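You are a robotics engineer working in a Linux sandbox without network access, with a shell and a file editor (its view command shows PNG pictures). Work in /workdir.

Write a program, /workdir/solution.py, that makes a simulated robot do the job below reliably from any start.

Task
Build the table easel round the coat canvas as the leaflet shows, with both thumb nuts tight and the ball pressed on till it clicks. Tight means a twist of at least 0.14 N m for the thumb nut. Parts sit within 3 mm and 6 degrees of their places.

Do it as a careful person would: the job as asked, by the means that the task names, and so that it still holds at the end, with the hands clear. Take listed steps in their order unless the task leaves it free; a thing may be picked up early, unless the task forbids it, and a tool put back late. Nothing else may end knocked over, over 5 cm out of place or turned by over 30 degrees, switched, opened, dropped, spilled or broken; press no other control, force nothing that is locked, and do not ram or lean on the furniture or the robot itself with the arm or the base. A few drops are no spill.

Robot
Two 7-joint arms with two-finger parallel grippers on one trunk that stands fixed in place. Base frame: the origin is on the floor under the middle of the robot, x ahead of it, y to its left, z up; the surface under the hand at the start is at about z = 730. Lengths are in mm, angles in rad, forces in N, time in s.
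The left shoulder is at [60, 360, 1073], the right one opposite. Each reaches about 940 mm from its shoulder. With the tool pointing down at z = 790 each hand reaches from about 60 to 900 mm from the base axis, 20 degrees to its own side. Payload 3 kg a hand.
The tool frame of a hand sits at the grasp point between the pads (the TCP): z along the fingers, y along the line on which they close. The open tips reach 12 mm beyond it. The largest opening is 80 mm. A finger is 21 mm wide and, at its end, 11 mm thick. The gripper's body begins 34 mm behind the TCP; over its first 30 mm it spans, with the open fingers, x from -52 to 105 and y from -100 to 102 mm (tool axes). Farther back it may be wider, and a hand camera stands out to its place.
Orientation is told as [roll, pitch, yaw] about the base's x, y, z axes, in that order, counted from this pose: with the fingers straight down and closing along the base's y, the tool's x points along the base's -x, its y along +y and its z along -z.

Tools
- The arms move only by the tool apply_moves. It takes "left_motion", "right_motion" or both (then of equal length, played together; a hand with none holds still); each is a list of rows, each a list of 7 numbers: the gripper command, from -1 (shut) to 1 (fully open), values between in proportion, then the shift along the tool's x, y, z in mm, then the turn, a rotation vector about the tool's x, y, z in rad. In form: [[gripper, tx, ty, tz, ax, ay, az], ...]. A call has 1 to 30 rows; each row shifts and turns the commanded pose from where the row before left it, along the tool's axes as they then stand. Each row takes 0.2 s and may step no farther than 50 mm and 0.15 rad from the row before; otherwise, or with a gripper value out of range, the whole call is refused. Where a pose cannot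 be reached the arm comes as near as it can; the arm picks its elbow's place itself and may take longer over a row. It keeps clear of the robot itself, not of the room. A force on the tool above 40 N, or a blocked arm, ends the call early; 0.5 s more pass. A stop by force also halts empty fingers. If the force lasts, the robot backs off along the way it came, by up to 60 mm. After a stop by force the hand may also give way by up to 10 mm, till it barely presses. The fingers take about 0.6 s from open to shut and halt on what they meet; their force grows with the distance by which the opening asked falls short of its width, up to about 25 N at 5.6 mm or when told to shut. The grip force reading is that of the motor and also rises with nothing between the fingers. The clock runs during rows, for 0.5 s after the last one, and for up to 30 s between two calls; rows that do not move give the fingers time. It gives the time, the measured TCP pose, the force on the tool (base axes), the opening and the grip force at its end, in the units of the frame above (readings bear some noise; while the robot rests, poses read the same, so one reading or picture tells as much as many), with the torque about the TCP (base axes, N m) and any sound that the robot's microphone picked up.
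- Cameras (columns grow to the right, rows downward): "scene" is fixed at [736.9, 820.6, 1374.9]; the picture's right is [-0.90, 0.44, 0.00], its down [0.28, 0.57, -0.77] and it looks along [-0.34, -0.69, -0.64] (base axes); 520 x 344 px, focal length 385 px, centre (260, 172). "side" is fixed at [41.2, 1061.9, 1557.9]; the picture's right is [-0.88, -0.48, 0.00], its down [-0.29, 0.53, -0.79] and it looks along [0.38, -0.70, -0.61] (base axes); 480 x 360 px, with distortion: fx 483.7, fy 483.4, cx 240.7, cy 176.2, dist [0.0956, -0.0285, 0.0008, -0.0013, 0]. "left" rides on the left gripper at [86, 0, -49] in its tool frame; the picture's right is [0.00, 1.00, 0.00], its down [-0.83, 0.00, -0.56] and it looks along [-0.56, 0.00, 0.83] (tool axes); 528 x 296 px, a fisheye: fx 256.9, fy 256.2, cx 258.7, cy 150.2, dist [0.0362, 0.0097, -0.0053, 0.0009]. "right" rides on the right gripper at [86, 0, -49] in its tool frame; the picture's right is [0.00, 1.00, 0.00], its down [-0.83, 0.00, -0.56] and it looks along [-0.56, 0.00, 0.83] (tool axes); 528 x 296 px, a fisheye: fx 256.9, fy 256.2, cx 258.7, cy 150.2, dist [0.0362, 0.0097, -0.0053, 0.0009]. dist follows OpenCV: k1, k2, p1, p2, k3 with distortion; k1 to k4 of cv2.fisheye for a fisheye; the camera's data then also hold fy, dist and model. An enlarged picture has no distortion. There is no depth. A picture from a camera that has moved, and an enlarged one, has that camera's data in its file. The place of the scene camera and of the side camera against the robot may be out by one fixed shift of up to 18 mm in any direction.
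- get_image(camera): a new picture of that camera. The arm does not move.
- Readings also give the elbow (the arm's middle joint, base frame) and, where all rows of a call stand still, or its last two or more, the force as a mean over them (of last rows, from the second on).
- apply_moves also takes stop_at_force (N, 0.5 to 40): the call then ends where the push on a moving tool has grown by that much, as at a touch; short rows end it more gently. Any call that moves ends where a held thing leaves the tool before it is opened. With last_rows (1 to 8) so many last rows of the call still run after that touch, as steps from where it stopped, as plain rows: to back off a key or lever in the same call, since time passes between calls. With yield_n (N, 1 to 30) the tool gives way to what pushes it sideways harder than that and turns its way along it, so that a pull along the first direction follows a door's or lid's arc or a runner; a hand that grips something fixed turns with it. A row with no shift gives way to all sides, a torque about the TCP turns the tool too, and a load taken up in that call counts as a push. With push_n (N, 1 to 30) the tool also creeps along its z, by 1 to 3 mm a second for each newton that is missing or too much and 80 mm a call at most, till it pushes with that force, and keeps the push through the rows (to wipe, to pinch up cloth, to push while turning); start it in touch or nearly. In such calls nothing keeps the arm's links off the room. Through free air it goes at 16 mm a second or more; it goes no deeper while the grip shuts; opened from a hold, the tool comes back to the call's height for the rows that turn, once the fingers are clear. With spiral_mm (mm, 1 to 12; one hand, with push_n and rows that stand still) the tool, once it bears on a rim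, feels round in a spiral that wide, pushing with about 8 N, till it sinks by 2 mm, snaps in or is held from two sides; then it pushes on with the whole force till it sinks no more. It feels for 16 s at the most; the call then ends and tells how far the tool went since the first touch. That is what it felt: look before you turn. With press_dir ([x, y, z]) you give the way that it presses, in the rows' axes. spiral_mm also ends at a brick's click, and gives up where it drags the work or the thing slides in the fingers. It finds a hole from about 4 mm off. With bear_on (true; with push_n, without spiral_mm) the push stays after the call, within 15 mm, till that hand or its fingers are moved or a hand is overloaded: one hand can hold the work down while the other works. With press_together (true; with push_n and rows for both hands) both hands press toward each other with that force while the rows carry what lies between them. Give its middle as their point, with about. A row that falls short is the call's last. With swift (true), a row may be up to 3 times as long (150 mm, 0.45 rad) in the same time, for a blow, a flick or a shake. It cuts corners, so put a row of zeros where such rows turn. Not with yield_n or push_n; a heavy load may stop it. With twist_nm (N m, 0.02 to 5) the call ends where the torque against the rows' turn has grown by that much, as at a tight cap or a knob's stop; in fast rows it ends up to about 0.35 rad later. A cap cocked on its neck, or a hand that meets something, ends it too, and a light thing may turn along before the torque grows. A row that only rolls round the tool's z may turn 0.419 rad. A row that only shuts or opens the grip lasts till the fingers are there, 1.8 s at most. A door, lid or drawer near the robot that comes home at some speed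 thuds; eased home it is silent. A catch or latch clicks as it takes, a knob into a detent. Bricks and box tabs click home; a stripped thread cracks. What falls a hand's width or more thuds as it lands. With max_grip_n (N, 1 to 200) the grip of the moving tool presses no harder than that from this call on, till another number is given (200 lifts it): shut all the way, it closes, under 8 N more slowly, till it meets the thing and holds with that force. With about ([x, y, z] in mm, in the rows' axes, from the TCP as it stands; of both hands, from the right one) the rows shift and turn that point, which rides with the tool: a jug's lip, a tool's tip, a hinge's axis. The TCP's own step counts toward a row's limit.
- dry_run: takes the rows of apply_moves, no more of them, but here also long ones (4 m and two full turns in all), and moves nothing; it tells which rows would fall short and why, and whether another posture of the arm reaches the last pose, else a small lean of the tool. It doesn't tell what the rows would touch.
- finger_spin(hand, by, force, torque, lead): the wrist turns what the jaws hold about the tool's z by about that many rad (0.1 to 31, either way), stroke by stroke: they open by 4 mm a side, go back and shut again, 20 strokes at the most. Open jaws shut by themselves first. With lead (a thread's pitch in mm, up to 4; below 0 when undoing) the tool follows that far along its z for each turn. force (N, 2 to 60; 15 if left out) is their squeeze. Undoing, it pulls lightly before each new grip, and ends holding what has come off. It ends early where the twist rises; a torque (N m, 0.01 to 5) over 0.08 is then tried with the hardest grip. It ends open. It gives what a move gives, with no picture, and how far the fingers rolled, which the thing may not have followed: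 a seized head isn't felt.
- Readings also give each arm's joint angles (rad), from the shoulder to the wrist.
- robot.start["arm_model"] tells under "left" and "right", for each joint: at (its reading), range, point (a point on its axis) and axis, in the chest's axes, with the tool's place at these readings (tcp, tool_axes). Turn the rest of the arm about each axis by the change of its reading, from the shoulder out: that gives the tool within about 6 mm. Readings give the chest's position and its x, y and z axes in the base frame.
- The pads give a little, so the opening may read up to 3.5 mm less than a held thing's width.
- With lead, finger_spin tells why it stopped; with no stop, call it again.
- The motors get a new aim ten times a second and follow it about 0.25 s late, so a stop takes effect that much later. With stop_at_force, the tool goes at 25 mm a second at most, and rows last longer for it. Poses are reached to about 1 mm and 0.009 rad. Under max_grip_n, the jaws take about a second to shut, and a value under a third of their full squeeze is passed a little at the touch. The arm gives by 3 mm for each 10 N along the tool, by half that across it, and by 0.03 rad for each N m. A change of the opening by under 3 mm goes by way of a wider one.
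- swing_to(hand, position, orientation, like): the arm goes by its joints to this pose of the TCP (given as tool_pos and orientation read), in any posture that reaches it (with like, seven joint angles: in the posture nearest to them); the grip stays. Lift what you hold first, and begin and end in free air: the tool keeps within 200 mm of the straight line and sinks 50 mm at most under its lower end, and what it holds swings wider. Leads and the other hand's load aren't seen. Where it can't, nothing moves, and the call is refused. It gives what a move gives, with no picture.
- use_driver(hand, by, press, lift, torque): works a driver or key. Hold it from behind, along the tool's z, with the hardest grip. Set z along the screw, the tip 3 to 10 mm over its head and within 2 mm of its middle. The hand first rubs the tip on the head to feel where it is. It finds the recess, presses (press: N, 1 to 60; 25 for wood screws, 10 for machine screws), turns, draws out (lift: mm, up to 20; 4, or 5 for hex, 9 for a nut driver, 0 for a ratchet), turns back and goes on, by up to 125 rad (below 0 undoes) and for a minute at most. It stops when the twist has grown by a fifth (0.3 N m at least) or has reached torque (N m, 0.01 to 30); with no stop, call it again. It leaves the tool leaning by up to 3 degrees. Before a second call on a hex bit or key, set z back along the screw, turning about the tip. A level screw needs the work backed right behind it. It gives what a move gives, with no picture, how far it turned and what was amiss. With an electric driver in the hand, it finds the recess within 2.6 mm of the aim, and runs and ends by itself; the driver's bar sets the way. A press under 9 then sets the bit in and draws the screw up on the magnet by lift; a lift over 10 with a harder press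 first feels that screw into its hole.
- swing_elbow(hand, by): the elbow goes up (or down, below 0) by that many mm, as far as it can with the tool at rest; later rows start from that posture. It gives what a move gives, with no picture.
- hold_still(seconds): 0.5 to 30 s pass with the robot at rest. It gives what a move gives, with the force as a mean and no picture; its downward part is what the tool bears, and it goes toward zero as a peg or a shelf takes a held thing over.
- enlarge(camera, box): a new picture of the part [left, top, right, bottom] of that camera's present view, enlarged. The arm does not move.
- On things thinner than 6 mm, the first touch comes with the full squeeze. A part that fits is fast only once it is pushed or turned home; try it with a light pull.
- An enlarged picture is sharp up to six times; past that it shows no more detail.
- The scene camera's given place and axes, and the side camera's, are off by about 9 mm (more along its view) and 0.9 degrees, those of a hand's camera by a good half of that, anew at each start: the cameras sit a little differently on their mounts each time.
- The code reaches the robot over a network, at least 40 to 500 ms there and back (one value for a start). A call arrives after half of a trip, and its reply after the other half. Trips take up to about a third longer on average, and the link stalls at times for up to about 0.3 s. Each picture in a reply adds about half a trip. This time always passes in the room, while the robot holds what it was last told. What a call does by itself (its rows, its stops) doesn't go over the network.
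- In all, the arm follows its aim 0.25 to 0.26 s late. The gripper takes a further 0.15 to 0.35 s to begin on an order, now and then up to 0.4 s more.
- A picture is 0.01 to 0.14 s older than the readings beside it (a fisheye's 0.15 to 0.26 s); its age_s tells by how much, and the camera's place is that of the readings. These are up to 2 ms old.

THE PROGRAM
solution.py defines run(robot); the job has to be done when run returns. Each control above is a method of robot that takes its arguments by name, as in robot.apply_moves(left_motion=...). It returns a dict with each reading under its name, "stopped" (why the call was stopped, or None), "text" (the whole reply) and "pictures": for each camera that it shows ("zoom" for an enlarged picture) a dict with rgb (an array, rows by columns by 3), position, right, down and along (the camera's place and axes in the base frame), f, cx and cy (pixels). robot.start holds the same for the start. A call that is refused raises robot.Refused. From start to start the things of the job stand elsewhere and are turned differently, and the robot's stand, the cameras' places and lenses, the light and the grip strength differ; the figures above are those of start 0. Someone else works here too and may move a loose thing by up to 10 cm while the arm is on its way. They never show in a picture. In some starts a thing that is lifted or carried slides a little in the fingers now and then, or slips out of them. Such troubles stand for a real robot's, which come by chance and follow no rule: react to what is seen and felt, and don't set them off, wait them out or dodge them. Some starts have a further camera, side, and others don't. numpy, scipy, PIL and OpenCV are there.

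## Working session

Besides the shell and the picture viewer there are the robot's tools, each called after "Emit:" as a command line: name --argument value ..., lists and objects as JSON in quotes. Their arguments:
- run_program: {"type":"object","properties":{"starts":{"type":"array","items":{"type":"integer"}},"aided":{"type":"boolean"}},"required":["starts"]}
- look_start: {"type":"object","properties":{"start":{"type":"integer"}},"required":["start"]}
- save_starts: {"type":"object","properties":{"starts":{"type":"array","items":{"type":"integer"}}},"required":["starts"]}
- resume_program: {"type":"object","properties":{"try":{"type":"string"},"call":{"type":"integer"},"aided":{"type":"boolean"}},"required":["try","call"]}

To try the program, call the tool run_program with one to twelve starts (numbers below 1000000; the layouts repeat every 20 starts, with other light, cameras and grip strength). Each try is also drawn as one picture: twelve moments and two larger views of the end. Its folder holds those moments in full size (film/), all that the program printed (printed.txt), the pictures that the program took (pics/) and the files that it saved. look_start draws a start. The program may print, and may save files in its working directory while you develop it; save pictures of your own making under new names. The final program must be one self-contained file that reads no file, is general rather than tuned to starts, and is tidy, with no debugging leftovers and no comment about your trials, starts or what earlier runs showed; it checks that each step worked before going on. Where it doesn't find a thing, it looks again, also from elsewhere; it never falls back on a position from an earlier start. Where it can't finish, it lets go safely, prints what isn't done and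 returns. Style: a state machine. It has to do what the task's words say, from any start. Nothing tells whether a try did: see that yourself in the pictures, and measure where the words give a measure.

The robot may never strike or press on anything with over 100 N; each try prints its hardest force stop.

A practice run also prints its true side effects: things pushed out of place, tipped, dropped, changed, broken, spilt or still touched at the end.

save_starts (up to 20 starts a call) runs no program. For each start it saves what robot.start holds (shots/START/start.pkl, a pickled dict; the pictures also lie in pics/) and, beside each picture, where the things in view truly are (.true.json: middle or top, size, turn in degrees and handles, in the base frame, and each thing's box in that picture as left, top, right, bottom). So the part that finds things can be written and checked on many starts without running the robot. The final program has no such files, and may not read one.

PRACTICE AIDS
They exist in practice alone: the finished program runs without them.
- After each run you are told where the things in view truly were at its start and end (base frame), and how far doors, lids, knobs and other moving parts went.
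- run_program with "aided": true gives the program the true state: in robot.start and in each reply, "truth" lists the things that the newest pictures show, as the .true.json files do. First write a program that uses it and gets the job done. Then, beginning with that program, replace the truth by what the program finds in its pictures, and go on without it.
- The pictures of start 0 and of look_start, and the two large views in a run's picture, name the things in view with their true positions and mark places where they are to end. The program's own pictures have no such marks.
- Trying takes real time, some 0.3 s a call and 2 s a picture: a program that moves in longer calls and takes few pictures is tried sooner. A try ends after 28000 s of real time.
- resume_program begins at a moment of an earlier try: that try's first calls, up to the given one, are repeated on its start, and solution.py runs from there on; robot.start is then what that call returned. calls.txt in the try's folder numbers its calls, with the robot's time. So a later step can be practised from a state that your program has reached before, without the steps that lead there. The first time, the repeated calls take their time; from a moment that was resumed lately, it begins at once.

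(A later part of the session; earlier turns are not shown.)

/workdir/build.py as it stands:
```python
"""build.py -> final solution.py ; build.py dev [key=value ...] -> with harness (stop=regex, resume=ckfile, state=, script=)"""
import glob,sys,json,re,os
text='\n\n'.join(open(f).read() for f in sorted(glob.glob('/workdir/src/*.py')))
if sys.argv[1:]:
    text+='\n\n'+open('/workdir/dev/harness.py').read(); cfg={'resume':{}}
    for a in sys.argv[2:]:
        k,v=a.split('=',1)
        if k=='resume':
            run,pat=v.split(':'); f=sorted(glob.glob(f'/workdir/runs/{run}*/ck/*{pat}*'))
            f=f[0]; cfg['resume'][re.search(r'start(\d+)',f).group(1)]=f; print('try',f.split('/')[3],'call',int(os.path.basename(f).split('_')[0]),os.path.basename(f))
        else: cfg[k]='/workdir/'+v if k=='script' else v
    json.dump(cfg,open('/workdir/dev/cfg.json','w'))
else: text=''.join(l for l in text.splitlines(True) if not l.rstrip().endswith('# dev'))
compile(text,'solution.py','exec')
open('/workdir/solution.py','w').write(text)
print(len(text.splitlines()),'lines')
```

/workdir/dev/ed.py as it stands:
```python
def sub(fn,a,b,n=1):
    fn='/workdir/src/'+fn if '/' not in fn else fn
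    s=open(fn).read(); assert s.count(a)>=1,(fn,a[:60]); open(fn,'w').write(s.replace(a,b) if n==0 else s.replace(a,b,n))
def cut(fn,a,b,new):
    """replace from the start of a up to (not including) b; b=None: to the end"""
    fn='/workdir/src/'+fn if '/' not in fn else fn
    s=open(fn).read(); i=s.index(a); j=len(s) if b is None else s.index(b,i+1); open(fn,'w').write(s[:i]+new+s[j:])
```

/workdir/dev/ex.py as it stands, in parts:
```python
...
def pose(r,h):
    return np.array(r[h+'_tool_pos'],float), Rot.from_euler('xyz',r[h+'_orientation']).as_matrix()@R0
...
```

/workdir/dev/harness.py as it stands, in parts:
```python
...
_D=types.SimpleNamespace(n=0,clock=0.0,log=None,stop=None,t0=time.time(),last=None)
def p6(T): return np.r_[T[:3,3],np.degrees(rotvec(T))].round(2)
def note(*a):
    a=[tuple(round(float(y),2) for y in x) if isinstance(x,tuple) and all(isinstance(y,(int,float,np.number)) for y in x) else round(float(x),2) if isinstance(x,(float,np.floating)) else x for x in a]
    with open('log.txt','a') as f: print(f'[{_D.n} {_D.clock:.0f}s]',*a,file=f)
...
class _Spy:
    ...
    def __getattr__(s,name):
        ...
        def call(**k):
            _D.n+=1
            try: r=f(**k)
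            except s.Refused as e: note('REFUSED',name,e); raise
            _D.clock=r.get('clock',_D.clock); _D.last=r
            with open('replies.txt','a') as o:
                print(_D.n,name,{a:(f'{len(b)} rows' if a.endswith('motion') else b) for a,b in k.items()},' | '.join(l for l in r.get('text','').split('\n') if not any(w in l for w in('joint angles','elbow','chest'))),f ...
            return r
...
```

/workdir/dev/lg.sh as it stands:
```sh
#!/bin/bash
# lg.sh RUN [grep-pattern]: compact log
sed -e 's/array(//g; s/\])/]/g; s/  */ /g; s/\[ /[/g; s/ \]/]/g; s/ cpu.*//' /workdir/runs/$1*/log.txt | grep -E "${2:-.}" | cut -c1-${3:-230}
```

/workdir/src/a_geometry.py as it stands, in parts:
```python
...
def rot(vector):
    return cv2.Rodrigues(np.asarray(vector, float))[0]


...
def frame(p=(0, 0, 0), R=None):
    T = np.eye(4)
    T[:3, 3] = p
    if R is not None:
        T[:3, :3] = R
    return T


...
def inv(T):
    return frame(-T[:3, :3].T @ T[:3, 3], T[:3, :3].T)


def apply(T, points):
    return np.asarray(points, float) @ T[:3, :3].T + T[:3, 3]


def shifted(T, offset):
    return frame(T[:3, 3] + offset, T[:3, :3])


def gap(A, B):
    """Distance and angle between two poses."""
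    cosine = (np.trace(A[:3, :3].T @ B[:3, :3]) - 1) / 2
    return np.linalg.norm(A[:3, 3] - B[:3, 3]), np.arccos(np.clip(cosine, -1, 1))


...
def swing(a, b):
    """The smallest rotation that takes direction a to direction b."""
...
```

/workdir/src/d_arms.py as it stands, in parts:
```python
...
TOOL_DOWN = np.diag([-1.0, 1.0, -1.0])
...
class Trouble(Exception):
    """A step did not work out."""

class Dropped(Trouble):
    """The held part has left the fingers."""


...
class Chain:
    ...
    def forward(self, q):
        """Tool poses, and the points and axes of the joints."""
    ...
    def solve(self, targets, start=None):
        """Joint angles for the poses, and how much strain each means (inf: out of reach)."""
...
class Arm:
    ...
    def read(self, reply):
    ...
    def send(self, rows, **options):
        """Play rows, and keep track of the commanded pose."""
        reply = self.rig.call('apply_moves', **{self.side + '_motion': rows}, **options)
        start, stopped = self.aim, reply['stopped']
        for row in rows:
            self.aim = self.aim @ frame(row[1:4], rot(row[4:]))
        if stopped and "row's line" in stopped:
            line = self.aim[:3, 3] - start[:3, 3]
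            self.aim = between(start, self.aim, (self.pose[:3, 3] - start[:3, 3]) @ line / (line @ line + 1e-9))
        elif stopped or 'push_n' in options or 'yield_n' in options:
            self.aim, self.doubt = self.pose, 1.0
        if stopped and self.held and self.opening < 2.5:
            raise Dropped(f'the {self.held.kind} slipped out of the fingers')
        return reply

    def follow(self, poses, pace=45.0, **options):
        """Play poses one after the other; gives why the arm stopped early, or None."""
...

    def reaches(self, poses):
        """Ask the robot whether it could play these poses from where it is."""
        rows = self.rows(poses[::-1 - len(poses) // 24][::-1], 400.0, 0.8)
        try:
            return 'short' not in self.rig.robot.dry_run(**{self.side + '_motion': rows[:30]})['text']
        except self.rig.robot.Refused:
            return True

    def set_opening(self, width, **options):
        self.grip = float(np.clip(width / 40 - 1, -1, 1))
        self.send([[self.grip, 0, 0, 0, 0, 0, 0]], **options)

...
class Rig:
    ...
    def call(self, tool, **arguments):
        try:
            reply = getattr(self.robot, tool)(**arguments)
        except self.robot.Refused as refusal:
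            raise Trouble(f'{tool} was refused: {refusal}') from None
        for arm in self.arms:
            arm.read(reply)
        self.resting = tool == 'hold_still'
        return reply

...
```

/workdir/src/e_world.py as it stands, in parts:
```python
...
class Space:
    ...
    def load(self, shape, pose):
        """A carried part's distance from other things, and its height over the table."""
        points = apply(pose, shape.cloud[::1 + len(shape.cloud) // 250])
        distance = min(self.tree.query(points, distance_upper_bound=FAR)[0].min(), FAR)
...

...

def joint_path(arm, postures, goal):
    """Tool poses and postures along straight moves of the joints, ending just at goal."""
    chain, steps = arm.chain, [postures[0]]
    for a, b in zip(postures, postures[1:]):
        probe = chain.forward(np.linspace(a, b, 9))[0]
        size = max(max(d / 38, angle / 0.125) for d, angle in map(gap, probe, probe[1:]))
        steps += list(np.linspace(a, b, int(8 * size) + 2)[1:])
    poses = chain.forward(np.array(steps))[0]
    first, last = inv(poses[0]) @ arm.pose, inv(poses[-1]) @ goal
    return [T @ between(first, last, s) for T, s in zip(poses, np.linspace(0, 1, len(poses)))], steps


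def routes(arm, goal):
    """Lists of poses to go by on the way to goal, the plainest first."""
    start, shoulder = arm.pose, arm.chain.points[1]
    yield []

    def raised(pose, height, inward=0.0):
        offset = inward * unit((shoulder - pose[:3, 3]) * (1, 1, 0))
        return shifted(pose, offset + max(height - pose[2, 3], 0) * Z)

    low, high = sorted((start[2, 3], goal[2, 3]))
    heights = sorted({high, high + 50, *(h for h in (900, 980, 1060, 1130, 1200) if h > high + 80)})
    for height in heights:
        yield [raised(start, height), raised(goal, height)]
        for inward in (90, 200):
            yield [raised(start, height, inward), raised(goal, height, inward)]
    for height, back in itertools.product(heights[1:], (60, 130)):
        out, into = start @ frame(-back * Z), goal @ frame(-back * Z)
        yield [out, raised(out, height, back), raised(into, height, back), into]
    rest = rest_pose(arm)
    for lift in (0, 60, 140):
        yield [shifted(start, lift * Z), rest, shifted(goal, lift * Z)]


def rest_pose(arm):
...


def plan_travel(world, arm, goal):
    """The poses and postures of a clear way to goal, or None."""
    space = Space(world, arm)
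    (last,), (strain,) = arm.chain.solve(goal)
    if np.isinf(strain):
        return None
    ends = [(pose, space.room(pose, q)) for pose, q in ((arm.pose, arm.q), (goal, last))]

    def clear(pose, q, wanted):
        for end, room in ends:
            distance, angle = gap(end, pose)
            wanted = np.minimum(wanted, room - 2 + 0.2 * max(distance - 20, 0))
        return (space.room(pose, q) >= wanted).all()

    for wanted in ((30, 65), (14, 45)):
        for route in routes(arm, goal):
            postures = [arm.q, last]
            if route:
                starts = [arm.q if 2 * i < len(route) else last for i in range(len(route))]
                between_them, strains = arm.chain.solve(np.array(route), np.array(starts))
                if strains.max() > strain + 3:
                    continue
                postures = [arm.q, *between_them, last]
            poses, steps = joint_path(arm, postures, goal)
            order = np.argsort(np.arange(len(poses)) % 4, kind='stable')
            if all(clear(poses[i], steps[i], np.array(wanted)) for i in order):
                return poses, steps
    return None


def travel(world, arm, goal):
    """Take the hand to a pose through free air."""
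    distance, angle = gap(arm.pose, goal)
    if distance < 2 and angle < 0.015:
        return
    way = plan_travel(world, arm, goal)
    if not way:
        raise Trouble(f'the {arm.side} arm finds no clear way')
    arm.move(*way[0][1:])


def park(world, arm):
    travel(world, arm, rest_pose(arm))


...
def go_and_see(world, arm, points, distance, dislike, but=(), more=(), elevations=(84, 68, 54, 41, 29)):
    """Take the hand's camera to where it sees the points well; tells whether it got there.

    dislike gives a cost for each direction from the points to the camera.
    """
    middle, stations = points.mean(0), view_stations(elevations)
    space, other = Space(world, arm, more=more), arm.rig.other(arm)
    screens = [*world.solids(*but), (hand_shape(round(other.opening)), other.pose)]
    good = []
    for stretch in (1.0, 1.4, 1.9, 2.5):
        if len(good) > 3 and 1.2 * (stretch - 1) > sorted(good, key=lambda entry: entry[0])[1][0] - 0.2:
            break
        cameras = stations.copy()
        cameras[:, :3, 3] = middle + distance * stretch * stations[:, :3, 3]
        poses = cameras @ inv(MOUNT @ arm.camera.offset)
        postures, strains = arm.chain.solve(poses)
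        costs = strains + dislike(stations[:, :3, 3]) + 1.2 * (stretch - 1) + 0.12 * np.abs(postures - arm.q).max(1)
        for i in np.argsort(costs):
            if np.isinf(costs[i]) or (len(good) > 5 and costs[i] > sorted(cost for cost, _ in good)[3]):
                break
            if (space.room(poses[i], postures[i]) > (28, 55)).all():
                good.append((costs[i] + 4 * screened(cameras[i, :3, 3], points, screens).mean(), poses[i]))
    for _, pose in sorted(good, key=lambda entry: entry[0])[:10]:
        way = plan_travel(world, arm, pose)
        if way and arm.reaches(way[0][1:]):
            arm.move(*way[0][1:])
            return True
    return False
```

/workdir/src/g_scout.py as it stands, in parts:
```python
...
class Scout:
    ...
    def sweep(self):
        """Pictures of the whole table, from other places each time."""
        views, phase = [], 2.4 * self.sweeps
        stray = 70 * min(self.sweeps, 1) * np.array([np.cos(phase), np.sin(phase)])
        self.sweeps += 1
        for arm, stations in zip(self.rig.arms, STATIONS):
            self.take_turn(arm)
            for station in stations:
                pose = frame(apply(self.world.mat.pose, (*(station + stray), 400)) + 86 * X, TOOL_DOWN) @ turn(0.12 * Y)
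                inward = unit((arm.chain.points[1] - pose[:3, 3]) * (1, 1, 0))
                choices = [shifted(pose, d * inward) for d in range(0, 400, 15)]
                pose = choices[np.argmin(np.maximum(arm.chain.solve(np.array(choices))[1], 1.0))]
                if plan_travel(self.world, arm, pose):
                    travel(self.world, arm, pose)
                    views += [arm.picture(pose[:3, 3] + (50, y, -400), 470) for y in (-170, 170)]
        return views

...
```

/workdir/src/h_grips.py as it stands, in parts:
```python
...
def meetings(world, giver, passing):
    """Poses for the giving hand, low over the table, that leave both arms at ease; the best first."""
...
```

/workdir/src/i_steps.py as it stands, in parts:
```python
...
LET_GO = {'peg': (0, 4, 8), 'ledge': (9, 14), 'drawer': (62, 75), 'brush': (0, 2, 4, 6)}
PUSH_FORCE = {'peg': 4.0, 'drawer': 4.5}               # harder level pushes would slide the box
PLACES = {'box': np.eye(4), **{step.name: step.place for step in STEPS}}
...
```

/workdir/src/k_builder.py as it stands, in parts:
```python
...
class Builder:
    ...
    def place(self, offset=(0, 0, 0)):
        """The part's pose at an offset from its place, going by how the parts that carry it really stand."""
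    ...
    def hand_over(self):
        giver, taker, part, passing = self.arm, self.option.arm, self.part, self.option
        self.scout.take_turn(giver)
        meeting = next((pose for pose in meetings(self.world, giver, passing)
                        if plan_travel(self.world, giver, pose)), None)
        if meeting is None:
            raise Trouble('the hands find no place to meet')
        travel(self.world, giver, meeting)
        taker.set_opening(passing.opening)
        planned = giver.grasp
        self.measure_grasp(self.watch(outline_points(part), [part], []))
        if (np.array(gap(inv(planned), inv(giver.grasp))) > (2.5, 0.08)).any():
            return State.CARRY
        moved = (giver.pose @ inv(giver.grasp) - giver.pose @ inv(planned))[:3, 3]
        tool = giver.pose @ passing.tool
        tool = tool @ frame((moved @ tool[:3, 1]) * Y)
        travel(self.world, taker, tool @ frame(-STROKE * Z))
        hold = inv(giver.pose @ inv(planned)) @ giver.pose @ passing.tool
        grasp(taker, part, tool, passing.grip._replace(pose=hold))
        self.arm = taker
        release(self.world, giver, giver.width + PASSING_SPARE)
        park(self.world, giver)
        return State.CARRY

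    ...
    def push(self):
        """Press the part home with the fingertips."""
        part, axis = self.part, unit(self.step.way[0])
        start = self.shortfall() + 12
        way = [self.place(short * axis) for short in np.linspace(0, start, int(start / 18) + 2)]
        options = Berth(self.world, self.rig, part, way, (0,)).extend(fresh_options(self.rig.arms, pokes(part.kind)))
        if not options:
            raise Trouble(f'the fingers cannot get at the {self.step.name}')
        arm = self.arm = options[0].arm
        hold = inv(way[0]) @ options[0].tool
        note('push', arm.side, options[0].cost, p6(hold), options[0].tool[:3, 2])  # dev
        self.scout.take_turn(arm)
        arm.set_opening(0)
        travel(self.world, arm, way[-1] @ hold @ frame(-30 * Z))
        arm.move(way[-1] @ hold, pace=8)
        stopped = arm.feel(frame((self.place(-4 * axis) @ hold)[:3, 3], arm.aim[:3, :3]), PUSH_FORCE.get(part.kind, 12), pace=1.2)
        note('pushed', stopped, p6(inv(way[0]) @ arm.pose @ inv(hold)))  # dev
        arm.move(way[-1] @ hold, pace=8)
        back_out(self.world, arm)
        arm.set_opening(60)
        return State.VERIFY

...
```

```bash
cd /workdir && cat > dev/x_swing.py <<'E'
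rig=b.rig; L,R_=rig.arms
def sw(arm,pose,q):
    t=_D.clock
    try:
        r=rig.call('swing_to',hand=arm.side,position=[float(v) for v in pose[:3,3]],orientation=[float(v) for v in Rotation.from_matrix(pose[:3,:3]@TOOL_DOWN).as_euler('xyz')],like=[float(v) for v in q])
    except Trouble as e:
        note('refused',e); return
    note(arm.side,'dt',_D.clock-t,'dq',np.abs(q-q0).max(),'err',p6(inv(pose)@arm.pose),'q-like',arm.q-q,r['stopped'])
rng=np.random.default_rng(1)
goals=[rest_pose(L),frame((700,300,1000),TOOL_DOWN),rest_pose(L),frame((520,350,800),TOOL_DOWN@rot(0.5*Y)),frame((420,330,900),TOOL_DOWN@rot(1.5*Z)),frame((600,250,930),TOOL_DOWN@rot(-1.2*Z)@rot(0.8*Y)),frame((640,250,930),TOOL_DOWN@rot(-1.2*Z)@rot(0.8*Y)),frame((640,250,1100),TOOL_DOWN@rot(2.2*Z)),rest_pose(L)]
q0=R_.q; sw(R_,rest_pose(R_),R_.chain.solve(rest_pose(R_))[0][0])
for g in goals:
    q0=L.q.copy(); q=L.chain.solve(g)[0][0]; sw(L,g,q)
    L.aim=g; L.send([[1,0,0,0,0,0,0]]); note('  after a still row',p6(inv(g)@L.pose))
    L.send([[1,0,0,-10,0,0,0]]*2); note('  after 20 back',p6(inv(g)@L.pose),L.q-q)
print(_D.last['text'])
E
python3 build.py dev script=dev/x_swing.py
```

```text
2481 lines
```

Emit:
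run_program --starts '[0]'

```text
start 0: the program ran to its end; ended at 47 s after 28 calls; force stops 0; side effects: none; picture: runs/023_start0/film.png
truly, at the start (base frame, mm): easel upright middle [415.0, 417.0, 753.0], turned 104.0 degrees; brass peg middle [693.0, -191.0, 750.0], turned 138.0 degrees; easel upright middle [467.0, 417.0, 753.0], turned 104.0 degrees; brass peg middle [481.0, 159.0, 744.0], turned -157.0 degrees; easel ledge middle [559.0, 440.0, 746.0], turned 52.0 degrees; head rail middle [433.0, 218.0, 747.0], turned 82.0 degrees; easel mast middle [675.0, 416.0, 755.0], turned 148.0 degrees; coat canvas middle [670.0, -95.0, 813.0], turned -90.0 degrees; canvas clamp middle [385.0, -29.0, 746.0], turned -111.0 degrees; pencil drawer middle [576.0, -210.0, 746.0], turned -30.0 degrees; blue water pot middle [474.0, -166.0, 753.0], turned 28.0 degrees; short red brush middle [593.0, -45.0, 751.0], turned -180.0 degrees; thumb nut middle [404.0, 110.0, 745.0], turned 21.0 degrees; thumb nut middle [382.0, -263.0, 737.0], turned 48.0 degrees; ball finial middle [795.0, -88.0, 742.0], turned 169.0 degrees; easel box middle [587.0, 180.0, 770.0], turned -90.0 degrees
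truly, at the end (base frame, mm): easel upright middle [415.0, 417.0, 753.0], turned 104.0 degrees; brass peg middle [693.0, -191.0, 750.0], turned 138.0 degrees; easel upright middle [467.0, 417.0, 753.0], turned 104.0 degrees; brass peg middle [481.0, 159.0, 744.0], turned -157.0 degrees; easel ledge middle [559.0, 440.0, 746.0], turned 52.0 degrees; head rail middle [433.0, 218.0, 747.0], turned 82.0 degrees; easel mast middle [675.0, 416.0, 755.0], turned 148.0 degrees; coat canvas middle [670.0, -95.0, 813.0], turned -90.0 degrees; canvas clamp middle [385.0, -29.0, 746.0], turned -111.0 degrees; pencil drawer middle [576.0, -210.0, 746.0], turned -30.0 degrees; blue water pot middle [474.0, -166.0, 753.0], turned 28.0 degrees; short red brush middle [593.0, -45.0, 751.0], turned -180.0 degrees; thumb nut middle [404.0, 110.0, 745.0], turned 21.0 degrees; thumb nut middle [382.0, -263.0, 737.0], turned 48.0 degrees; ball finial middle [795.0, -88.0, 742.0], turned 169.0 degrees
clock: 46.8
left_tool_pos: [338.9, 449.7, 1169.5]
left_orientation: [0.002, -0.003, -0.003]
left_ft_force: [1.0, 0.2, -0.4]
left_moment: [-0.02, 0.03, 0.0]
left_opening: 80.1
left_grip_force: 0.1
left_joint angles: [-0.311, -0.866, 0.0, 2.557, 0.0, 1.445, -0.314]
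left_elbow: [-116.3, 303.2, 1341.1]
right_tool_pos: [340.1, -449.9, 1150.1]
right_orientation: [-0.002, 0.0, -0.001]
right_ft_force: [-0.5, 0.5, -0.3]
right_moment: [-0.01, 0.03, 0.03]
right_opening: 80.0
right_grip_force: 0.0
right_joint angles: [-0.297, -0.862, -0.01, 2.604, -0.009, 1.4, -0.3]
right_elbow: [-118.8, -308.0, 1341.7]
left joints allow a turn about the tool's z of: [4.538, -3.491]
chest position: [0.2, -0.1, 1073.0]
chest axes: [[1.0, 0.0, -0.0001], [0.0, 1.0, 0.0], [0.0001, 0.0, 1.0]]
```

```bash
cd /workdir && dev/lg.sh 023; grep swing_to runs/023_start0/replies.txt | head -3 | cut -c1-900 | sed 's/left_tool_pos.*right_grip_force//'
```

```text
[1 2s] right dt 2.5 dq 1.02 err [0.1 -0.4 0.1 0. -0.11 0.06] q-like [0.01 0. -0.01 0. -0.01 -0. 0.01] None
[2 4s] left dt 1.7 dq 0.35 err [-0.2 -0.5 -0.4 -0. -0.11 -0.11] q-like [0.01 -0. -0.01 0. -0.01 -0. 0.01] None
[3 5s] after a still row [-0.2 -0.2 -0.2 0. 0. 0.]
[4 6s] after 20 back [1.6 0.6 -20. -0. -0.11 -0.11] [0.01 -0. -0.01 -0.05 -0.01 0.05 0.01]
[5 9s] left dt 3.0 dq 1.21 err [-0.1 -0.2 0.1 0. 0. 0.] q-like [-0.02 0. 0.03 -0. -0.01 0. 0.01] None
[6 10s] after a still row [0. 0. 0. 0. 0. 0.]
[7 11s] after 20 back [-0.2 -0.2 -20.5 0. 0. 0.] [-0.02 -0.02 0.03 -0.02 -0.01 0.04 0.01]
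[8 14s] left dt 2.9 dq 1.19 err [0.1 0.2 0.2 -0. -0.11 -0.11] q-like [0.02 -0. -0.02 0. -0.01 -0. 0.01] None
[9 15s] after a still row [-0.3 0.2 0.2 0. 0. 0.]
[10 16s] after 20 back [1.3 0.8 -19.9 0. -0.11 0.] [0.02 0. -0.02 -0.05 -0.01 0.05 0.01]
[11 19s] left dt 3.1 dq 1.34 err [0.17 0. 0.32 -0.06 -0.17 -0.2] q-like [-0.02 -0. 0.02 0. -0.01 -0. 0.01] None
[12 20s] after a still row [0.31 0.3 0.06 -0.09 -0.23 -0.25]
[13 21s] after 20 back [0.08 0.9 -19.33 -0.09 -0.23 -0.25] [-0.02 -0.02 0.02 -0.03 -0.01 0.04 0.01]
[14 24s] left dt 2.8 dq 1.44 err [0.29 0.12 0.5 -0. 0.11 0.11] q-like [-0.02 0. 0.02 0. 0. -0. -0.01] None
[15 25s] after a still row [-0.12 0.29 0. -0. 0.11 0.06]
[16 26s] after 20 back [0.83 -1.85 -21. -0. 0.11 0.06] [-0.01 -0.07 0.01 -0. 0. 0.08 -0.]
[17 30s] left dt 3.8 dq 2.18 err [-0.3 -0.35 0.4 -0.13 -0.11 -0.04] q-like [0.01 0. -0.01 -0. 0. 0. 0.] None
[18 30s] after a still row [-0.16 -0.35 0.26 -0.12 -0.11 0.12]
[19 32s] after 20 back [-0.52 0.35 -19.2 -0.12 -0.11 0.12] [-0. -0.01 -0.03 -0.03 -0.02 0.04 0.01]
[20 33s] left dt 1.3 dq 0.14 err [0.42 -0.09 0.29 -0.24 -0.11 0.12] q-like [0.02 -0. -0.02 -0. 0.01 0.01 -0.] None
[21 34s] after a still row [0.32 0.08 0.18 -0.12 -0.11 0.12]
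[22 35s] after 20 back [0.1 0.6 -20.71 -0.12 -0.11 0.12] [0.01 -0.01 -0.03 -0.03 -0.01 0.05 0.]
[23 40s] left dt 4.7 dq 2.82 err [-0.06 -0.08 -0.4 -0. -0.17 -0.06] q-like [-0.13 0. 0.14 -0. -0.01 0. 0.01] None
[24 40s] after a still row [-0.06 -0.08 -0.3 -0. -0.17 -0.17]
[25 42s] after 20 back [1.19 -0.74 -19. -0. -0.17 -0.17] [-0.13 -0.01 0.14 -0.04 -0.01 0.05 0.01]
[26 45s] left dt 3.2 dq 1.69 err [0.4 0.4 -0.4 0. -0.17 0.] q-like [-0. -0. -0. 0. 0. -0. -0.] None
[27 46s] after a still row [0. 0.3 -0.5 0. -0.11 0.17]
[28 47s] after 20 back [1.1 -0.3 -19.5 -0.11 -0.17 0.17] [-0. -0. -0. -0.05 -0. 0.05 -0.]
1 swing_to {'hand': 'right', 'position': [340.0, -450.0, 1150.0], 'orientation': [0.0, 0.0, 0.0], 'like': [-0.31133214663388925, -0.8633494302352694, -8.44296685458279e-05, 2.605180489828777, -5.70357196741992e-06, 1.399725081181829, -0.3109628564943292]} clock: 2.5 | : 0.1
2 swing_to {'hand': 'left', 'position': [340.0, 450.0, 1150.0], 'orientation': [0.0, 0.0, 0.0], 'like': [-0.3108631371697477, -0.8624147188847767, 8.847355942214799e-05, 2.6046666886239396, 0.00015805323842895576, 1.3994457227256045, -0.31120249755264895]} clock: 4.2 | : 0.2
5 swing_to {'hand': 'left', 'position': [700.0, 300.0, 1000.0], 'orientation': [0.0, 0.0, 0.0], 'like': [0.09372152936854329, 0.34994478997624934, 5.6613480793457356e-05, 1.7821506719147078, -5.369918845060388e-05, 1.0096002220392608, 0.09349409839577744]} clock: 9.1 | : 0.0
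```

```bash
cd /workdir && python3 - <<'E'
import json
d=json.load(open('shots/0/pics/000_scene.true.json'))
print({k:v for k,v in d.items() if k!='things'})
for t in d['things'][:3]+d['things'][-2:]: print(t)
E
dev/lg.sh 022 'box|pushed|insert|supports' | tail -22
```

```text
{'time_s': 0.0}
{'name': 'easel upright', 'centre': [415.0, 417.0, 753.0], 'size': [14.0, 14.0, 166.0], 'yaw': 104.0, 'tilt': 90, 'foot_top_z': [746.0, 760.0], 'box': [287, 221, 332, 280]}
{'name': 'brass peg', 'centre': [693.0, -191.0, 750.0], 'size': [13.0, 13.0, 39.0], 'yaw': 138.0, 'tilt': 0, 'foot_top_z': [730.0, 769.0], 'box': [114, 129, 120, 142]}
{'name': 'easel upright', 'centre': [467.0, 417.0, 753.0], 'size': [14.0, 14.0, 166.0], 'yaw': 104.0, 'tilt': 90, 'foot_top_z': [746.0, 760.0], 'box': [266, 228, 310, 290]}
{'name': 'ball finial', 'centre': [795.0, -88.0, 742.0], 'size': [24.0, 24.0, 24.0], 'yaw': 169.0, 'tilt': 0, 'foot_top_z': [730.0, 753.0], 'box': [82, 162, 91, 171]}
{'name': 'easel box', 'centre': [587.0, 180.0, 770.0], 'size': [180.0, 155.0, 63.0], 'yaw': -90.0, 'tilt': 0, 'foot_top_z': [738.0, 801.0], 'box': [149, 165, 237, 243]}
[192 372s] box [587.49 180.61 738.63 -0. -0.05 0.04] 0.79 1224
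[192 372s] supports [[0.08, -0.45, 1.44, 0.07, 0.55, 0.33]]
[197 384s] insert True [0.5 -0.21 -0.91 -0.18 0.13 -0.] [-0.01 0.6 0.7]
[201 385s] box [587.68 180.14 739.08 -0.05 -0.04 0.07] 0.79 579
[201 385s] supports [[-0.32, -0.6 , 1.83, 1.37, 1.6 , -0.11]]
[207 393s] box [587.67 180.03 739.11 -0.11 -0.05 0.08] 0.78 854
[207 393s] supports [[0.01, -0.47, 1.92, 0.02, -0.24, -0.34]]
[239 481s] box [587.51 180.36 738.67 -0.09 0.03 -0.1] 0.69 1154
[239 481s] supports [[-0.6 , -0.13, 0.79, 0.16, 1.55, 0.26]]
[246 492s] insert False [-0. 0.34 9.12 -0.17 0.21 -0.21] [-0.61 0.3 0.61]
[250 493s] box [586.76 179.66 738.38 -0.08 0.11 0.03] 0.75 785
[250 493s] supports [[0.36, 1.03, 1.54, 0.87, 1.3 , -0.42]]
[256 501s] box [586.76 179.79 738.32 -0.02 0.12 -0.1] 0.72 823
[256 501s] supports [[0.76, 0.22, 1.38, 0.32, -1.76, 0.76]]
[263 528s] pushed False [1.29 0.9 -2.24 -0.04 0.07 0.04]
[270 535s] box [589.42 179.22 738.57 -0.06 -0.01 0.06] 0.79 446
[270 535s] supports [[0.05, 0.72, -0.01, 0.01, -0.35, 1.67]]
```

```bash
cd /workdir && cat > /tmp/e.py <<'E'
exec(open('dev/ed.py').read())
cut('d_arms.py','    def reaches(self, poses):','    def set_opening','''    def swing(self, pose, posture):
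        """Go through free air by the joints, so that the elbow ends where it is meant to."""
        angles = Rotation.from_matrix(pose[:3, :3] @ TOOL_DOWN).as_euler('xyz')
        reply = self.rig.call('swing_to', hand=self.side, position=pose[:3, 3].tolist(),
                              orientation=angles.tolist(), like=posture.tolist())
        self.aim, self.doubt = pose, 0.0
        if reply['stopped'] or gap(self.pose, pose)[0] > 6:
            self.aim, self.doubt = self.pose, 1.0
            self.check_hold()
            raise Trouble(f'the {self.side} arm was stopped: {reply["stopped"]}')
        self.check_hold()

    def check_hold(self):
        if self.held and self.opening < self.width - 7:
            kind, self.held = self.held.kind, None
            raise Trouble(f'the {kind} slipped out of the fingers')

''')
sub('d_arms.py','''        if stopped and self.held and self.opening < 2.5:
            raise Dropped(f'the {self.held.kind} slipped out of the fingers')
''','''        self.check_hold()
''')
sub('d_arms.py','''class Dropped(Trouble):
    """The held part has left the fingers."""
''','''class Refusal(Trouble):
    """The robot would not carry out a command."""
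''')
sub('d_arms.py',"raise Trouble(f'{tool} was refused","raise Refusal(f'{tool} was refused")
cut('e_world.py','def joint_path','def routes','''def joint_path(arm, postures):
    """Tool poses and postures, close together, along straight moves of the joints."""
    chain, steps = arm.chain, [postures[0]]
    for a, b in zip(postures, postures[1:]):
        probe = chain.forward(np.linspace(a, b, 9))[0]
        size = max(max(d / 38, angle / 0.125) for d, angle in map(gap, probe, probe[1:]))
        steps += list(np.linspace(a, b, int(8 * size) + 2)[1:])
    return chain.forward(np.array(steps))[0], steps


def legs(arm, a, b):
    """Postures from a on to b, between which the tool's way is nearly straight."""
    points = arm.chain.forward(np.linspace(a, b, 9))[0][:, :3, 3]
    bulge = np.linalg.norm(points - np.linspace(points[0], points[-1], 9), axis=1).max()
    if bulge < 110 and points[:, 2].min() > points[[0, -1], 2].min() - 25:
        return [b]
    return legs(arm, a, (a + b) / 2) + legs(arm, (a + b) / 2, b)


''')
sub('e_world.py','"""The poses and postures of a clear way to goal, or None."""','"""The postures to go by on a clear way to goal, or None."""')
sub('e_world.py','joint_path(arm, postures, goal)','joint_path(arm, postures)')
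sub('e_world.py','                return poses, steps\n','                return [q for a, b in zip(postures, postures[1:]) for q in legs(arm, a, b)]\n')
cut('e_world.py','def travel(','def park','''def travel(world, arm, goal, way=None):
    """Take the hand to a pose through free air."""
    distance, angle = gap(arm.pose, goal)
    if distance < 2 and angle < 0.015:
        return
    way = way or plan_travel(world, arm, goal)
    if not way:
        raise Trouble(f'the {arm.side} arm finds no clear way')
    for posture in way[:-1]:
        if np.abs(posture - arm.q).max() > 0.05:
            arm.swing(arm.chain.forward(posture)[0][0], posture)
    arm.swing(goal, way[-1])


def try_travel(world, arm, goal):
    """Tells whether there was a clear way to a pose, and the robot took it."""
    way = plan_travel(world, arm, goal)
    try:
        if way:
            travel(world, arm, goal, way)
    except Refusal:
        return False
    return bool(way)


''')
cut('e_world.py','    for _, pose in sorted(good, key=lambda entry: entry[0])[:10]:',None,'''    return any(try_travel(world, arm, pose) for _, pose in sorted(good, key=lambda entry: entry[0])[:10])
''')
sub('g_scout.py','''                if plan_travel(self.world, arm, pose):
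                    travel(self.world, arm, pose)
''','''                if try_travel(self.world, arm, pose):
''')
sub('k_builder.py','''        meeting = next((pose for pose in meetings(self.world, giver, passing)
                        if plan_travel(self.world, giver, pose)), None)
        if meeting is None:
            raise Trouble('the hands find no place to meet')
        travel(self.world, giver, meeting)
''','''        if not any(try_travel(self.world, giver, pose) for pose in meetings(self.world, giver, passing)):
            raise Trouble('the hands find no place to meet')
''')
sub('i_steps.py',"{'peg': 4.0, 'drawer': 4.5}","{'peg': 3.0, 'drawer': 3.5}")
sub('k_builder.py',"frame((self.place(-4 * axis) @ hold)","frame((self.place(-3 * axis) @ hold)")
sub('dev/harness.py',"if not any(w in l for w in('joint angles','elbow','chest'))","if not any(w in l for w in('elbow','chest'))")
E
python3 /tmp/e.py
python3 build.py dev resume=022:0270_ledge_FIND stop='head_rail FIND|RECOVER'
```

```text
try 022_start0 call 270 0270_ledge_FIND.pkl
2501 lines
```

Emit:
resume_program --try "022_start0" --call 270

```text
start 0: the program ran to its end; ended at 605 s after 48 calls; force stops 0; side effects: ea ledge is still touched; picture: runs/024_start0/film.png
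truly, at the start (base frame, mm): easel upright middle [415.0, 417.0, 753.0], turned 104.0 degrees; brass peg middle [693.0, -191.0, 750.0], turned 138.0 degrees; easel upright middle [467.0, 417.0, 753.0], turned 104.0 degrees; brass peg middle [481.0, 159.0, 744.0], turned -157.0 degrees; easel ledge middle [559.0, 440.0, 746.0], turned 52.0 degrees; head rail middle [433.0, 218.0, 747.0], turned 82.0 degrees; easel mast middle [675.0, 416.0, 755.0], turned 148.0 degrees; coat canvas middle [670.0, -95.0, 813.0], turned -90.0 degrees; canvas clamp middle [385.0, -29.0, 746.0], turned -111.0 degrees; pencil drawer middle [576.0, -210.0, 746.0], turned -30.0 degrees; blue water pot middle [474.0, -166.0, 753.0], turned 28.0 degrees; short red brush middle [593.0, -45.0, 751.0], turned -180.0 degrees; thumb nut middle [404.0, 110.0, 745.0], turned 21.0 degrees; thumb nut middle [382.0, -263.0, 737.0], turned 48.0 degrees; ball finial middle [795.0, -88.0, 742.0], turned 169.0 degrees; easel box middle [587.0, 180.0, 770.0], turned -90.0 degrees
truly, at the end (base frame, mm): easel upright middle [627.0, 230.0, 861.0], turned -91.0 degrees; brass peg middle [371.0, 43.0, 744.0], turned 96.0 degrees; easel upright middle [627.0, 130.0, 861.0], turned -90.0 degrees; brass peg middle [621.0, -520.0, 737.0], turned 90.0 degrees; easel ledge middle [624.0, 181.0, 921.0], turned -90.0 degrees; head rail middle [433.0, 218.0, 747.0], turned 82.0 degrees; easel mast middle [675.0, 416.0, 755.0], turned 145.0 degrees; coat canvas middle [670.0, -95.0, 813.0], turned -90.0 degrees; canvas clamp middle [385.0, -29.0, 746.0], turned -111.0 degrees; pencil drawer middle [576.0, -210.0, 746.0], turned -30.0 degrees; blue water pot middle [474.0, -166.0, 753.0], turned 28.0 degrees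; short red brush middle [593.0, -45.0, 751.0], turned -180.0 degrees; thumb nut middle [404.0, 110.0, 745.0], turned 21.0 degrees; thumb nut middle [382.0, -263.0, 737.0], turned 48.0 degrees; ball finial middle [795.0, -88.0, 742.0], turned 169.0 degrees; easel box middle [587.0, 180.0, 770.0], turned -90.0 degrees
CONFIRM: the ledge did not go in
stopped as asked
```

View /workdir/runs/024_start0/film.png

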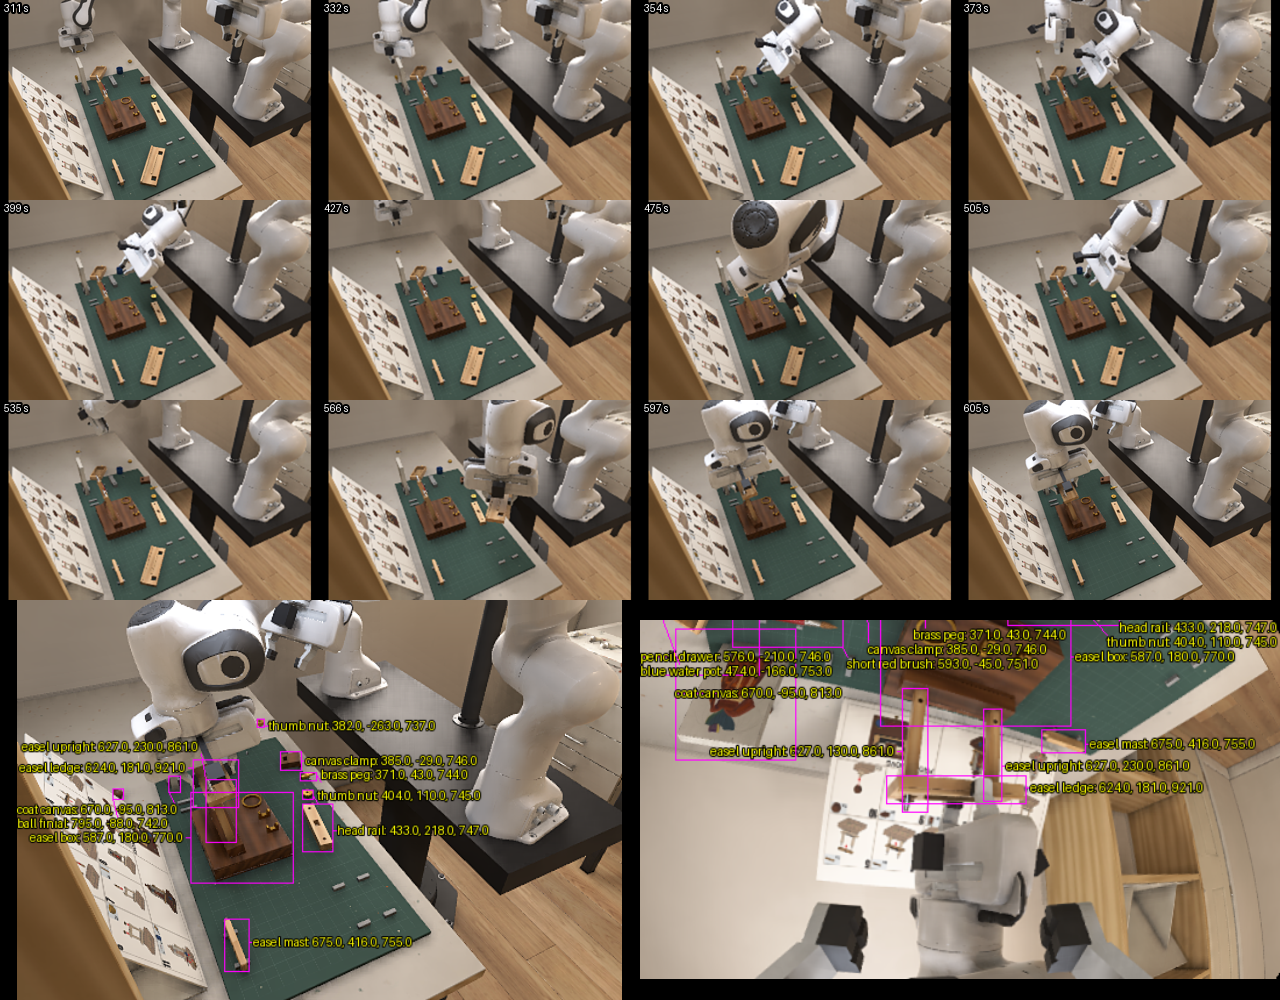

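```bash
cd /workdir && dev/lg.sh 024; ls runs/024_start0/film runs/024_start0/snap; cat runs/024_start0/printed.txt | cut -c1-300 | head
```

```text
[270 0s] resumed /workdir/runs/022_start0/ck/0270_ledge_FIND.pkl
[270 0s] == ledge FIND
[278 546s] lay flat ledge 0.39 0.85 (0.84, 0.84)
[278 546s] part [549.16 448.64 738.42 -0.04 -0.02 141.65] plan direct left 0.66 1.64 grip [-12.5 12.5 13.5 127.28 127.28 0.] z [0. 0. -1.] 67
[278 546s] == ledge PICK
[282 555s] last look [0.09 0.14 -0.05 -0.12 0.1 -0.09] 0.89 326
[285 561s] closed 50.5 [-0.35 -0.13 0.07 -0.12 0.04 -0.11] [-0.6 0.4 -0.6]
[286 563s] == ledge CARRY
[286 563s] route direct 1.04 z [-0.13 -0. -0.99] x [-0. 1. -0.] 61 1
[289 571s] == ledge ALIGN
[291 574s] REFUSED swing_to it found no way there; nothing moved
[292 574s] REFUSED swing_to it found no way there; nothing moved
[298 584s] REFUSED swing_to it found no way there; nothing moved
[299 584s] REFUSED swing_to it found no way there; nothing moved
[300 584s] REFUSED swing_to it found no way there; nothing moved
[301 584s] REFUSED swing_to it found no way there; nothing moved
[305 589s] in hand [0.35 0.64 0. 0.49 -0.09 -0.17] 0.8
[306 589s] box [588.61 179.6 737.88 -0.03 0.02 0.22] 0.71 979
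[306 589s] support right upright [-0.37 -0.19 -0.98 -0.16 0.91 0.39] 0.78
[306 589s] support left upright [-1.04 -1.37 0.91 -0.21 1.99 -1.49] 0.84
[306 589s] supports [[-0.3 , -0.29, 0.64, -0.05, 0.49, 0.44], [-1.09, -0.1 , 0.76, -0.1 , 1.63, 0.08]]
[306 589s] joint [-0.29 -0.7 -0.15 -0.48 -0.05 0.09]
[306 589s] == ledge INSERT
[309 597s] astray 0.61
[310 598s] astray 0.57
[311 599s] astray 0.56
[312 600s] astray 0.56
[314 603s] insert True [0.19 0.59 89.99 -0.17 -0.17 -1.1] [0.18 1.2 -0.47]
[314 603s] == ledge CONFIRM
[318 604s] box [587.82 179.14 738.77 -0.03 0.11 0.22] 0.76 900
[318 604s] in hand [0.66 -0.1 -0.96 0.09 -6.66 -0.34] 0.82
[318 604s] support right upright [0.89 0.24 -0.12 0.55 0.19 -0.61] 0.88
[318 604s] support left upright [0.86 -0.18 -0.48 0.08 -0.38 1.27] 0.77
[318 604s] supports [[0.6 , 0.16, 0.1 , 0.53, 0.69, -0.22], [-0.44, 0.18, -0.05, 0.12, 1.43, 1.44]]
[318 604s] confirm [-0.83 -0.06 91.54 -6.92 -0.35 -1.27]
[318 604s] TROUBLE the ledge did not go in
[318 604s] == ledge RECOVER
runs/024_start0/film:
00_311s.png
01_332s.png
02_354s.png
03_373s.png
04_399s.png
05_427s.png
06_475s.png
07_505s.png
08_535s.png
09_566s.png
10_597s.png
11_605s.png

runs/024_start0/snap:
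0282_pick.jpg
0282_pick.pkl
0305_held.jpg
0305_held.pkl
0306_ALIGN.jpg
0306_ALIGN.pkl
0318_CONFIRM.jpg
0318_CONFIRM.pkl
0318_held.jpg
0318_held.pkl
CONFIRM: the ledge did not go in
stopped as asked
```

View /workdir/runs/024_start0/snap/0318_CONFIRM.jpg

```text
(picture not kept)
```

View /workdir/runs/024_start0/snap/0306_ALIGN.jpg

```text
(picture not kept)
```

```bash
cd /workdir
cat > dev/x_fine.py <<'E'
rig=b.rig; L,R_=rig.arms
rng=np.random.default_rng(2)
base=frame((600,300,950),TOOL_DOWN@rot(0.14*Y))
for mode in ('plain','force','swing'):
  for k in range(7):
    g=base@frame(rng.normal(0,15,3),rot(rng.normal(0,0.2,3)))
    L.swing(g,L.chain.solve(g)[0][0])
    want=g@frame((0,0,20)); kw={'stop_at_force':3} if mode=='force' else {}
    L.follow([want],2.5,**kw); out=[apply(inv(want),L.pose[:3,3])]
    for i in range(3):
        new=shifted(L.aim,want[:3,3]-L.pose[:3,3])
        if mode=='swing': L.swing(new,L.q)
        else: L.follow([new],1,**kw)
        out.append(apply(inv(want),L.pose[:3,3]))
    for i in range(2):
        L.follow([L.aim@frame((0,0,3))],0.6,stop_at_force=3); out.append(apply(inv(want),L.pose[:3,3]))
    note(mode,' | '.join(' '.join(f'{v:5.2f}' for v in e) for e in out))
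E
python3 build.py dev script=dev/x_fine.py
```

```text
2501 lines
```

Emit:
run_program --starts '[0]'

```text
start 0: the program ran to its end; ended at 220 s after 147 calls; force stops 0; side effects: none; picture: runs/025_start0/film.png
truly, at the start (base frame, mm): easel upright middle [415.0, 417.0, 753.0], turned 104.0 degrees; brass peg middle [693.0, -191.0, 750.0], turned 138.0 degrees; easel upright middle [467.0, 417.0, 753.0], turned 104.0 degrees; brass peg middle [481.0, 159.0, 744.0], turned -157.0 degrees; easel ledge middle [559.0, 440.0, 746.0], turned 52.0 degrees; head rail middle [433.0, 218.0, 747.0], turned 82.0 degrees; easel mast middle [675.0, 416.0, 755.0], turned 148.0 degrees; coat canvas middle [670.0, -95.0, 813.0], turned -90.0 degrees; canvas clamp middle [385.0, -29.0, 746.0], turned -111.0 degrees; pencil drawer middle [576.0, -210.0, 746.0], turned -30.0 degrees; blue water pot middle [474.0, -166.0, 753.0], turned 28.0 degrees; short red brush middle [593.0, -45.0, 751.0], turned -180.0 degrees; thumb nut middle [404.0, 110.0, 745.0], turned 21.0 degrees; thumb nut middle [382.0, -263.0, 737.0], turned 48.0 degrees; ball finial middle [795.0, -88.0, 742.0], turned 169.0 degrees; easel box middle [587.0, 180.0, 770.0], turned -90.0 degrees
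truly, at the end (base frame, mm): easel upright middle [415.0, 417.0, 753.0], turned 104.0 degrees; brass peg middle [693.0, -191.0, 750.0], turned 138.0 degrees; easel upright middle [467.0, 417.0, 753.0], turned 104.0 degrees; brass peg middle [481.0, 159.0, 744.0], turned -157.0 degrees; easel ledge middle [559.0, 440.0, 746.0], turned 52.0 degrees; head rail middle [433.0, 218.0, 747.0], turned 82.0 degrees; easel mast middle [675.0, 416.0, 755.0], turned 148.0 degrees; coat canvas middle [670.0, -95.0, 813.0], turned -90.0 degrees; canvas clamp middle [385.0, -29.0, 746.0], turned -111.0 degrees; pencil drawer middle [576.0, -210.0, 746.0], turned -30.0 degrees; blue water pot middle [474.0, -166.0, 753.0], turned 28.0 degrees; short red brush middle [593.0, -45.0, 751.0], turned -180.0 degrees; thumb nut middle [404.0, 110.0, 745.0], turned 21.0 degrees; thumb nut middle [382.0, -263.0, 737.0], turned 48.0 degrees; ball finial middle [795.0, -88.0, 742.0], turned 169.0 degrees; easel box middle [587.0, 180.0, 770.0], turned -90.0 degrees
```

```bash
cd /workdir && cut -d']' -f2 runs/025*/log.txt
```

```text
 plain  0.17  0.67 -0.30 | -0.07 -1.24  0.04 |  0.94  1.57  0.37 | -0.49 -0.42  0.16 | -0.76 -0.29  2.62 | -1.10 -1.52  6.07
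 plain  0.29 -0.36 -1.03 | -0.29  0.75  0.51 |  0.07 -0.33  0.50 |  0.29  0.94 -0.86 |  0.89  0.55  2.29 | -0.56 -0.10  6.50
 plain -0.19 -0.71 -0.21 |  0.51  0.99 -0.47 | -0.12 -0.71  0.74 | -0.22  1.09  0.69 | -1.00 -0.44  2.80 |  0.50  0.20  5.99
 plain  1.04 -1.24 -0.84 | -1.44  0.50 -0.11 |  0.30  1.06  0.12 | -0.38 -0.48  0.36 |  0.48 -0.03  3.69 | -0.40 -0.15  6.89
 plain -0.36  0.85 -0.34 | -0.29 -0.48 -0.58 |  0.28  0.33  1.92 | -0.12 -0.84  0.45 | -0.50 -0.55  1.95 |  0.38 -1.55  4.75
 plain  0.55 -0.01  0.71 | -0.26  0.42 -0.84 |  0.78 -0.05  0.55 |  0.03 -0.33 -0.36 | -0.67  0.21  2.41 | -0.96 -0.14  5.49
 plain -0.06  0.37  0.31 |  0.24  0.36 -0.76 | -0.04 -0.71  0.28 | -0.04  0.37  0.21 |  0.40  0.40  3.76 | -0.21 -1.11  6.15
 force -0.76 -0.63 -0.02 |  0.80 -0.65 -0.12 |  0.53  0.63 -0.42 | -0.68  0.48 -0.16 | -0.69  0.90  3.34 | -0.72  0.34  6.75
 force -0.62 -0.12  0.04 |  1.14 -0.03 -0.30 | -0.90  0.43  0.96 | -0.47 -0.21 -1.21 | -0.34  0.29  2.73 | -0.85 -0.60  6.08
 force  0.21  0.08 -1.19 |  0.19  0.39  1.00 | -0.56 -0.42 -0.64 | -0.50 -0.29 -0.44 |  0.43  0.34  3.14 | -0.56  0.60  7.36
 force -0.53 -0.20 -0.63 | -0.21  0.07 -0.11 |  0.48 -0.71  1.06 |  1.29 -0.12  0.38 |  0.76  1.28  3.03 |  0.38  0.05  6.07
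 force  0.39 -0.00 -0.46 |  0.14  0.01  0.31 |  0.18  0.01  0.22 |  0.18  0.01  0.22 | -0.91 -0.24  3.47 | -1.31  0.39  5.48
 force  0.82  0.58 -0.07 | -0.38 -0.56 -0.23 | -0.43  0.68  1.18 | -0.14 -0.23 -0.16 |  0.18 -0.45  2.15 |  0.33 -1.16  4.45
 force  0.34  0.85  0.18 | -0.25 -0.61 -0.34 | -0.47  0.28 -0.28 |  1.50  0.26  1.11 |  1.07 -1.12  3.00 |  0.69 -0.09  6.43
 swing -1.37 -0.32  1.17 |  1.39  0.49 -1.30 |  0.10 -0.16 -0.19 | -0.29  0.03  0.73 |  0.88  0.12  2.47 |  0.07 -0.80  6.43
 swing -0.80 -0.46  0.94 |  0.29  0.43 -0.84 |  0.39  0.24  0.26 |  0.29  0.25  0.25 | -0.12 -0.11  2.39 |  0.16  0.88  6.15
 swing -0.19 -0.09 -1.49 |  0.37 -0.03  1.20 |  0.19 -0.15  0.09 |  0.32 -0.17  0.26 | -0.52  0.22  3.78 |  0.41  0.04  6.15
 swing  0.32 -0.65  0.32 | -0.13  0.29 -0.40 | -0.15  0.24 -0.26 | -0.15  0.24 -0.26 |  0.18 -1.61  3.44 |  0.59  0.27  5.80
 swing -1.00 -0.45  0.06 |  0.96  0.07 -0.63 |  0.17  0.37  0.68 | -0.31 -0.09  0.27 | -0.39 -0.72  2.29 | -0.16 -0.84  5.75
 swing -0.18  0.17 -0.22 |  0.20 -0.60  0.06 | -0.27  0.60  0.70 | -0.28  0.24 -0.61 |  0.46 -1.02  2.84 |  0.44 -1.00  5.05
 swing -0.55 -0.14 -0.01 |  0.24  0.68  0.04 |  0.15 -0.94  0.20 |  0.31  0.71  0.17 |  0.09  0.16  3.33 | -0.05 -0.53  5.58
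```

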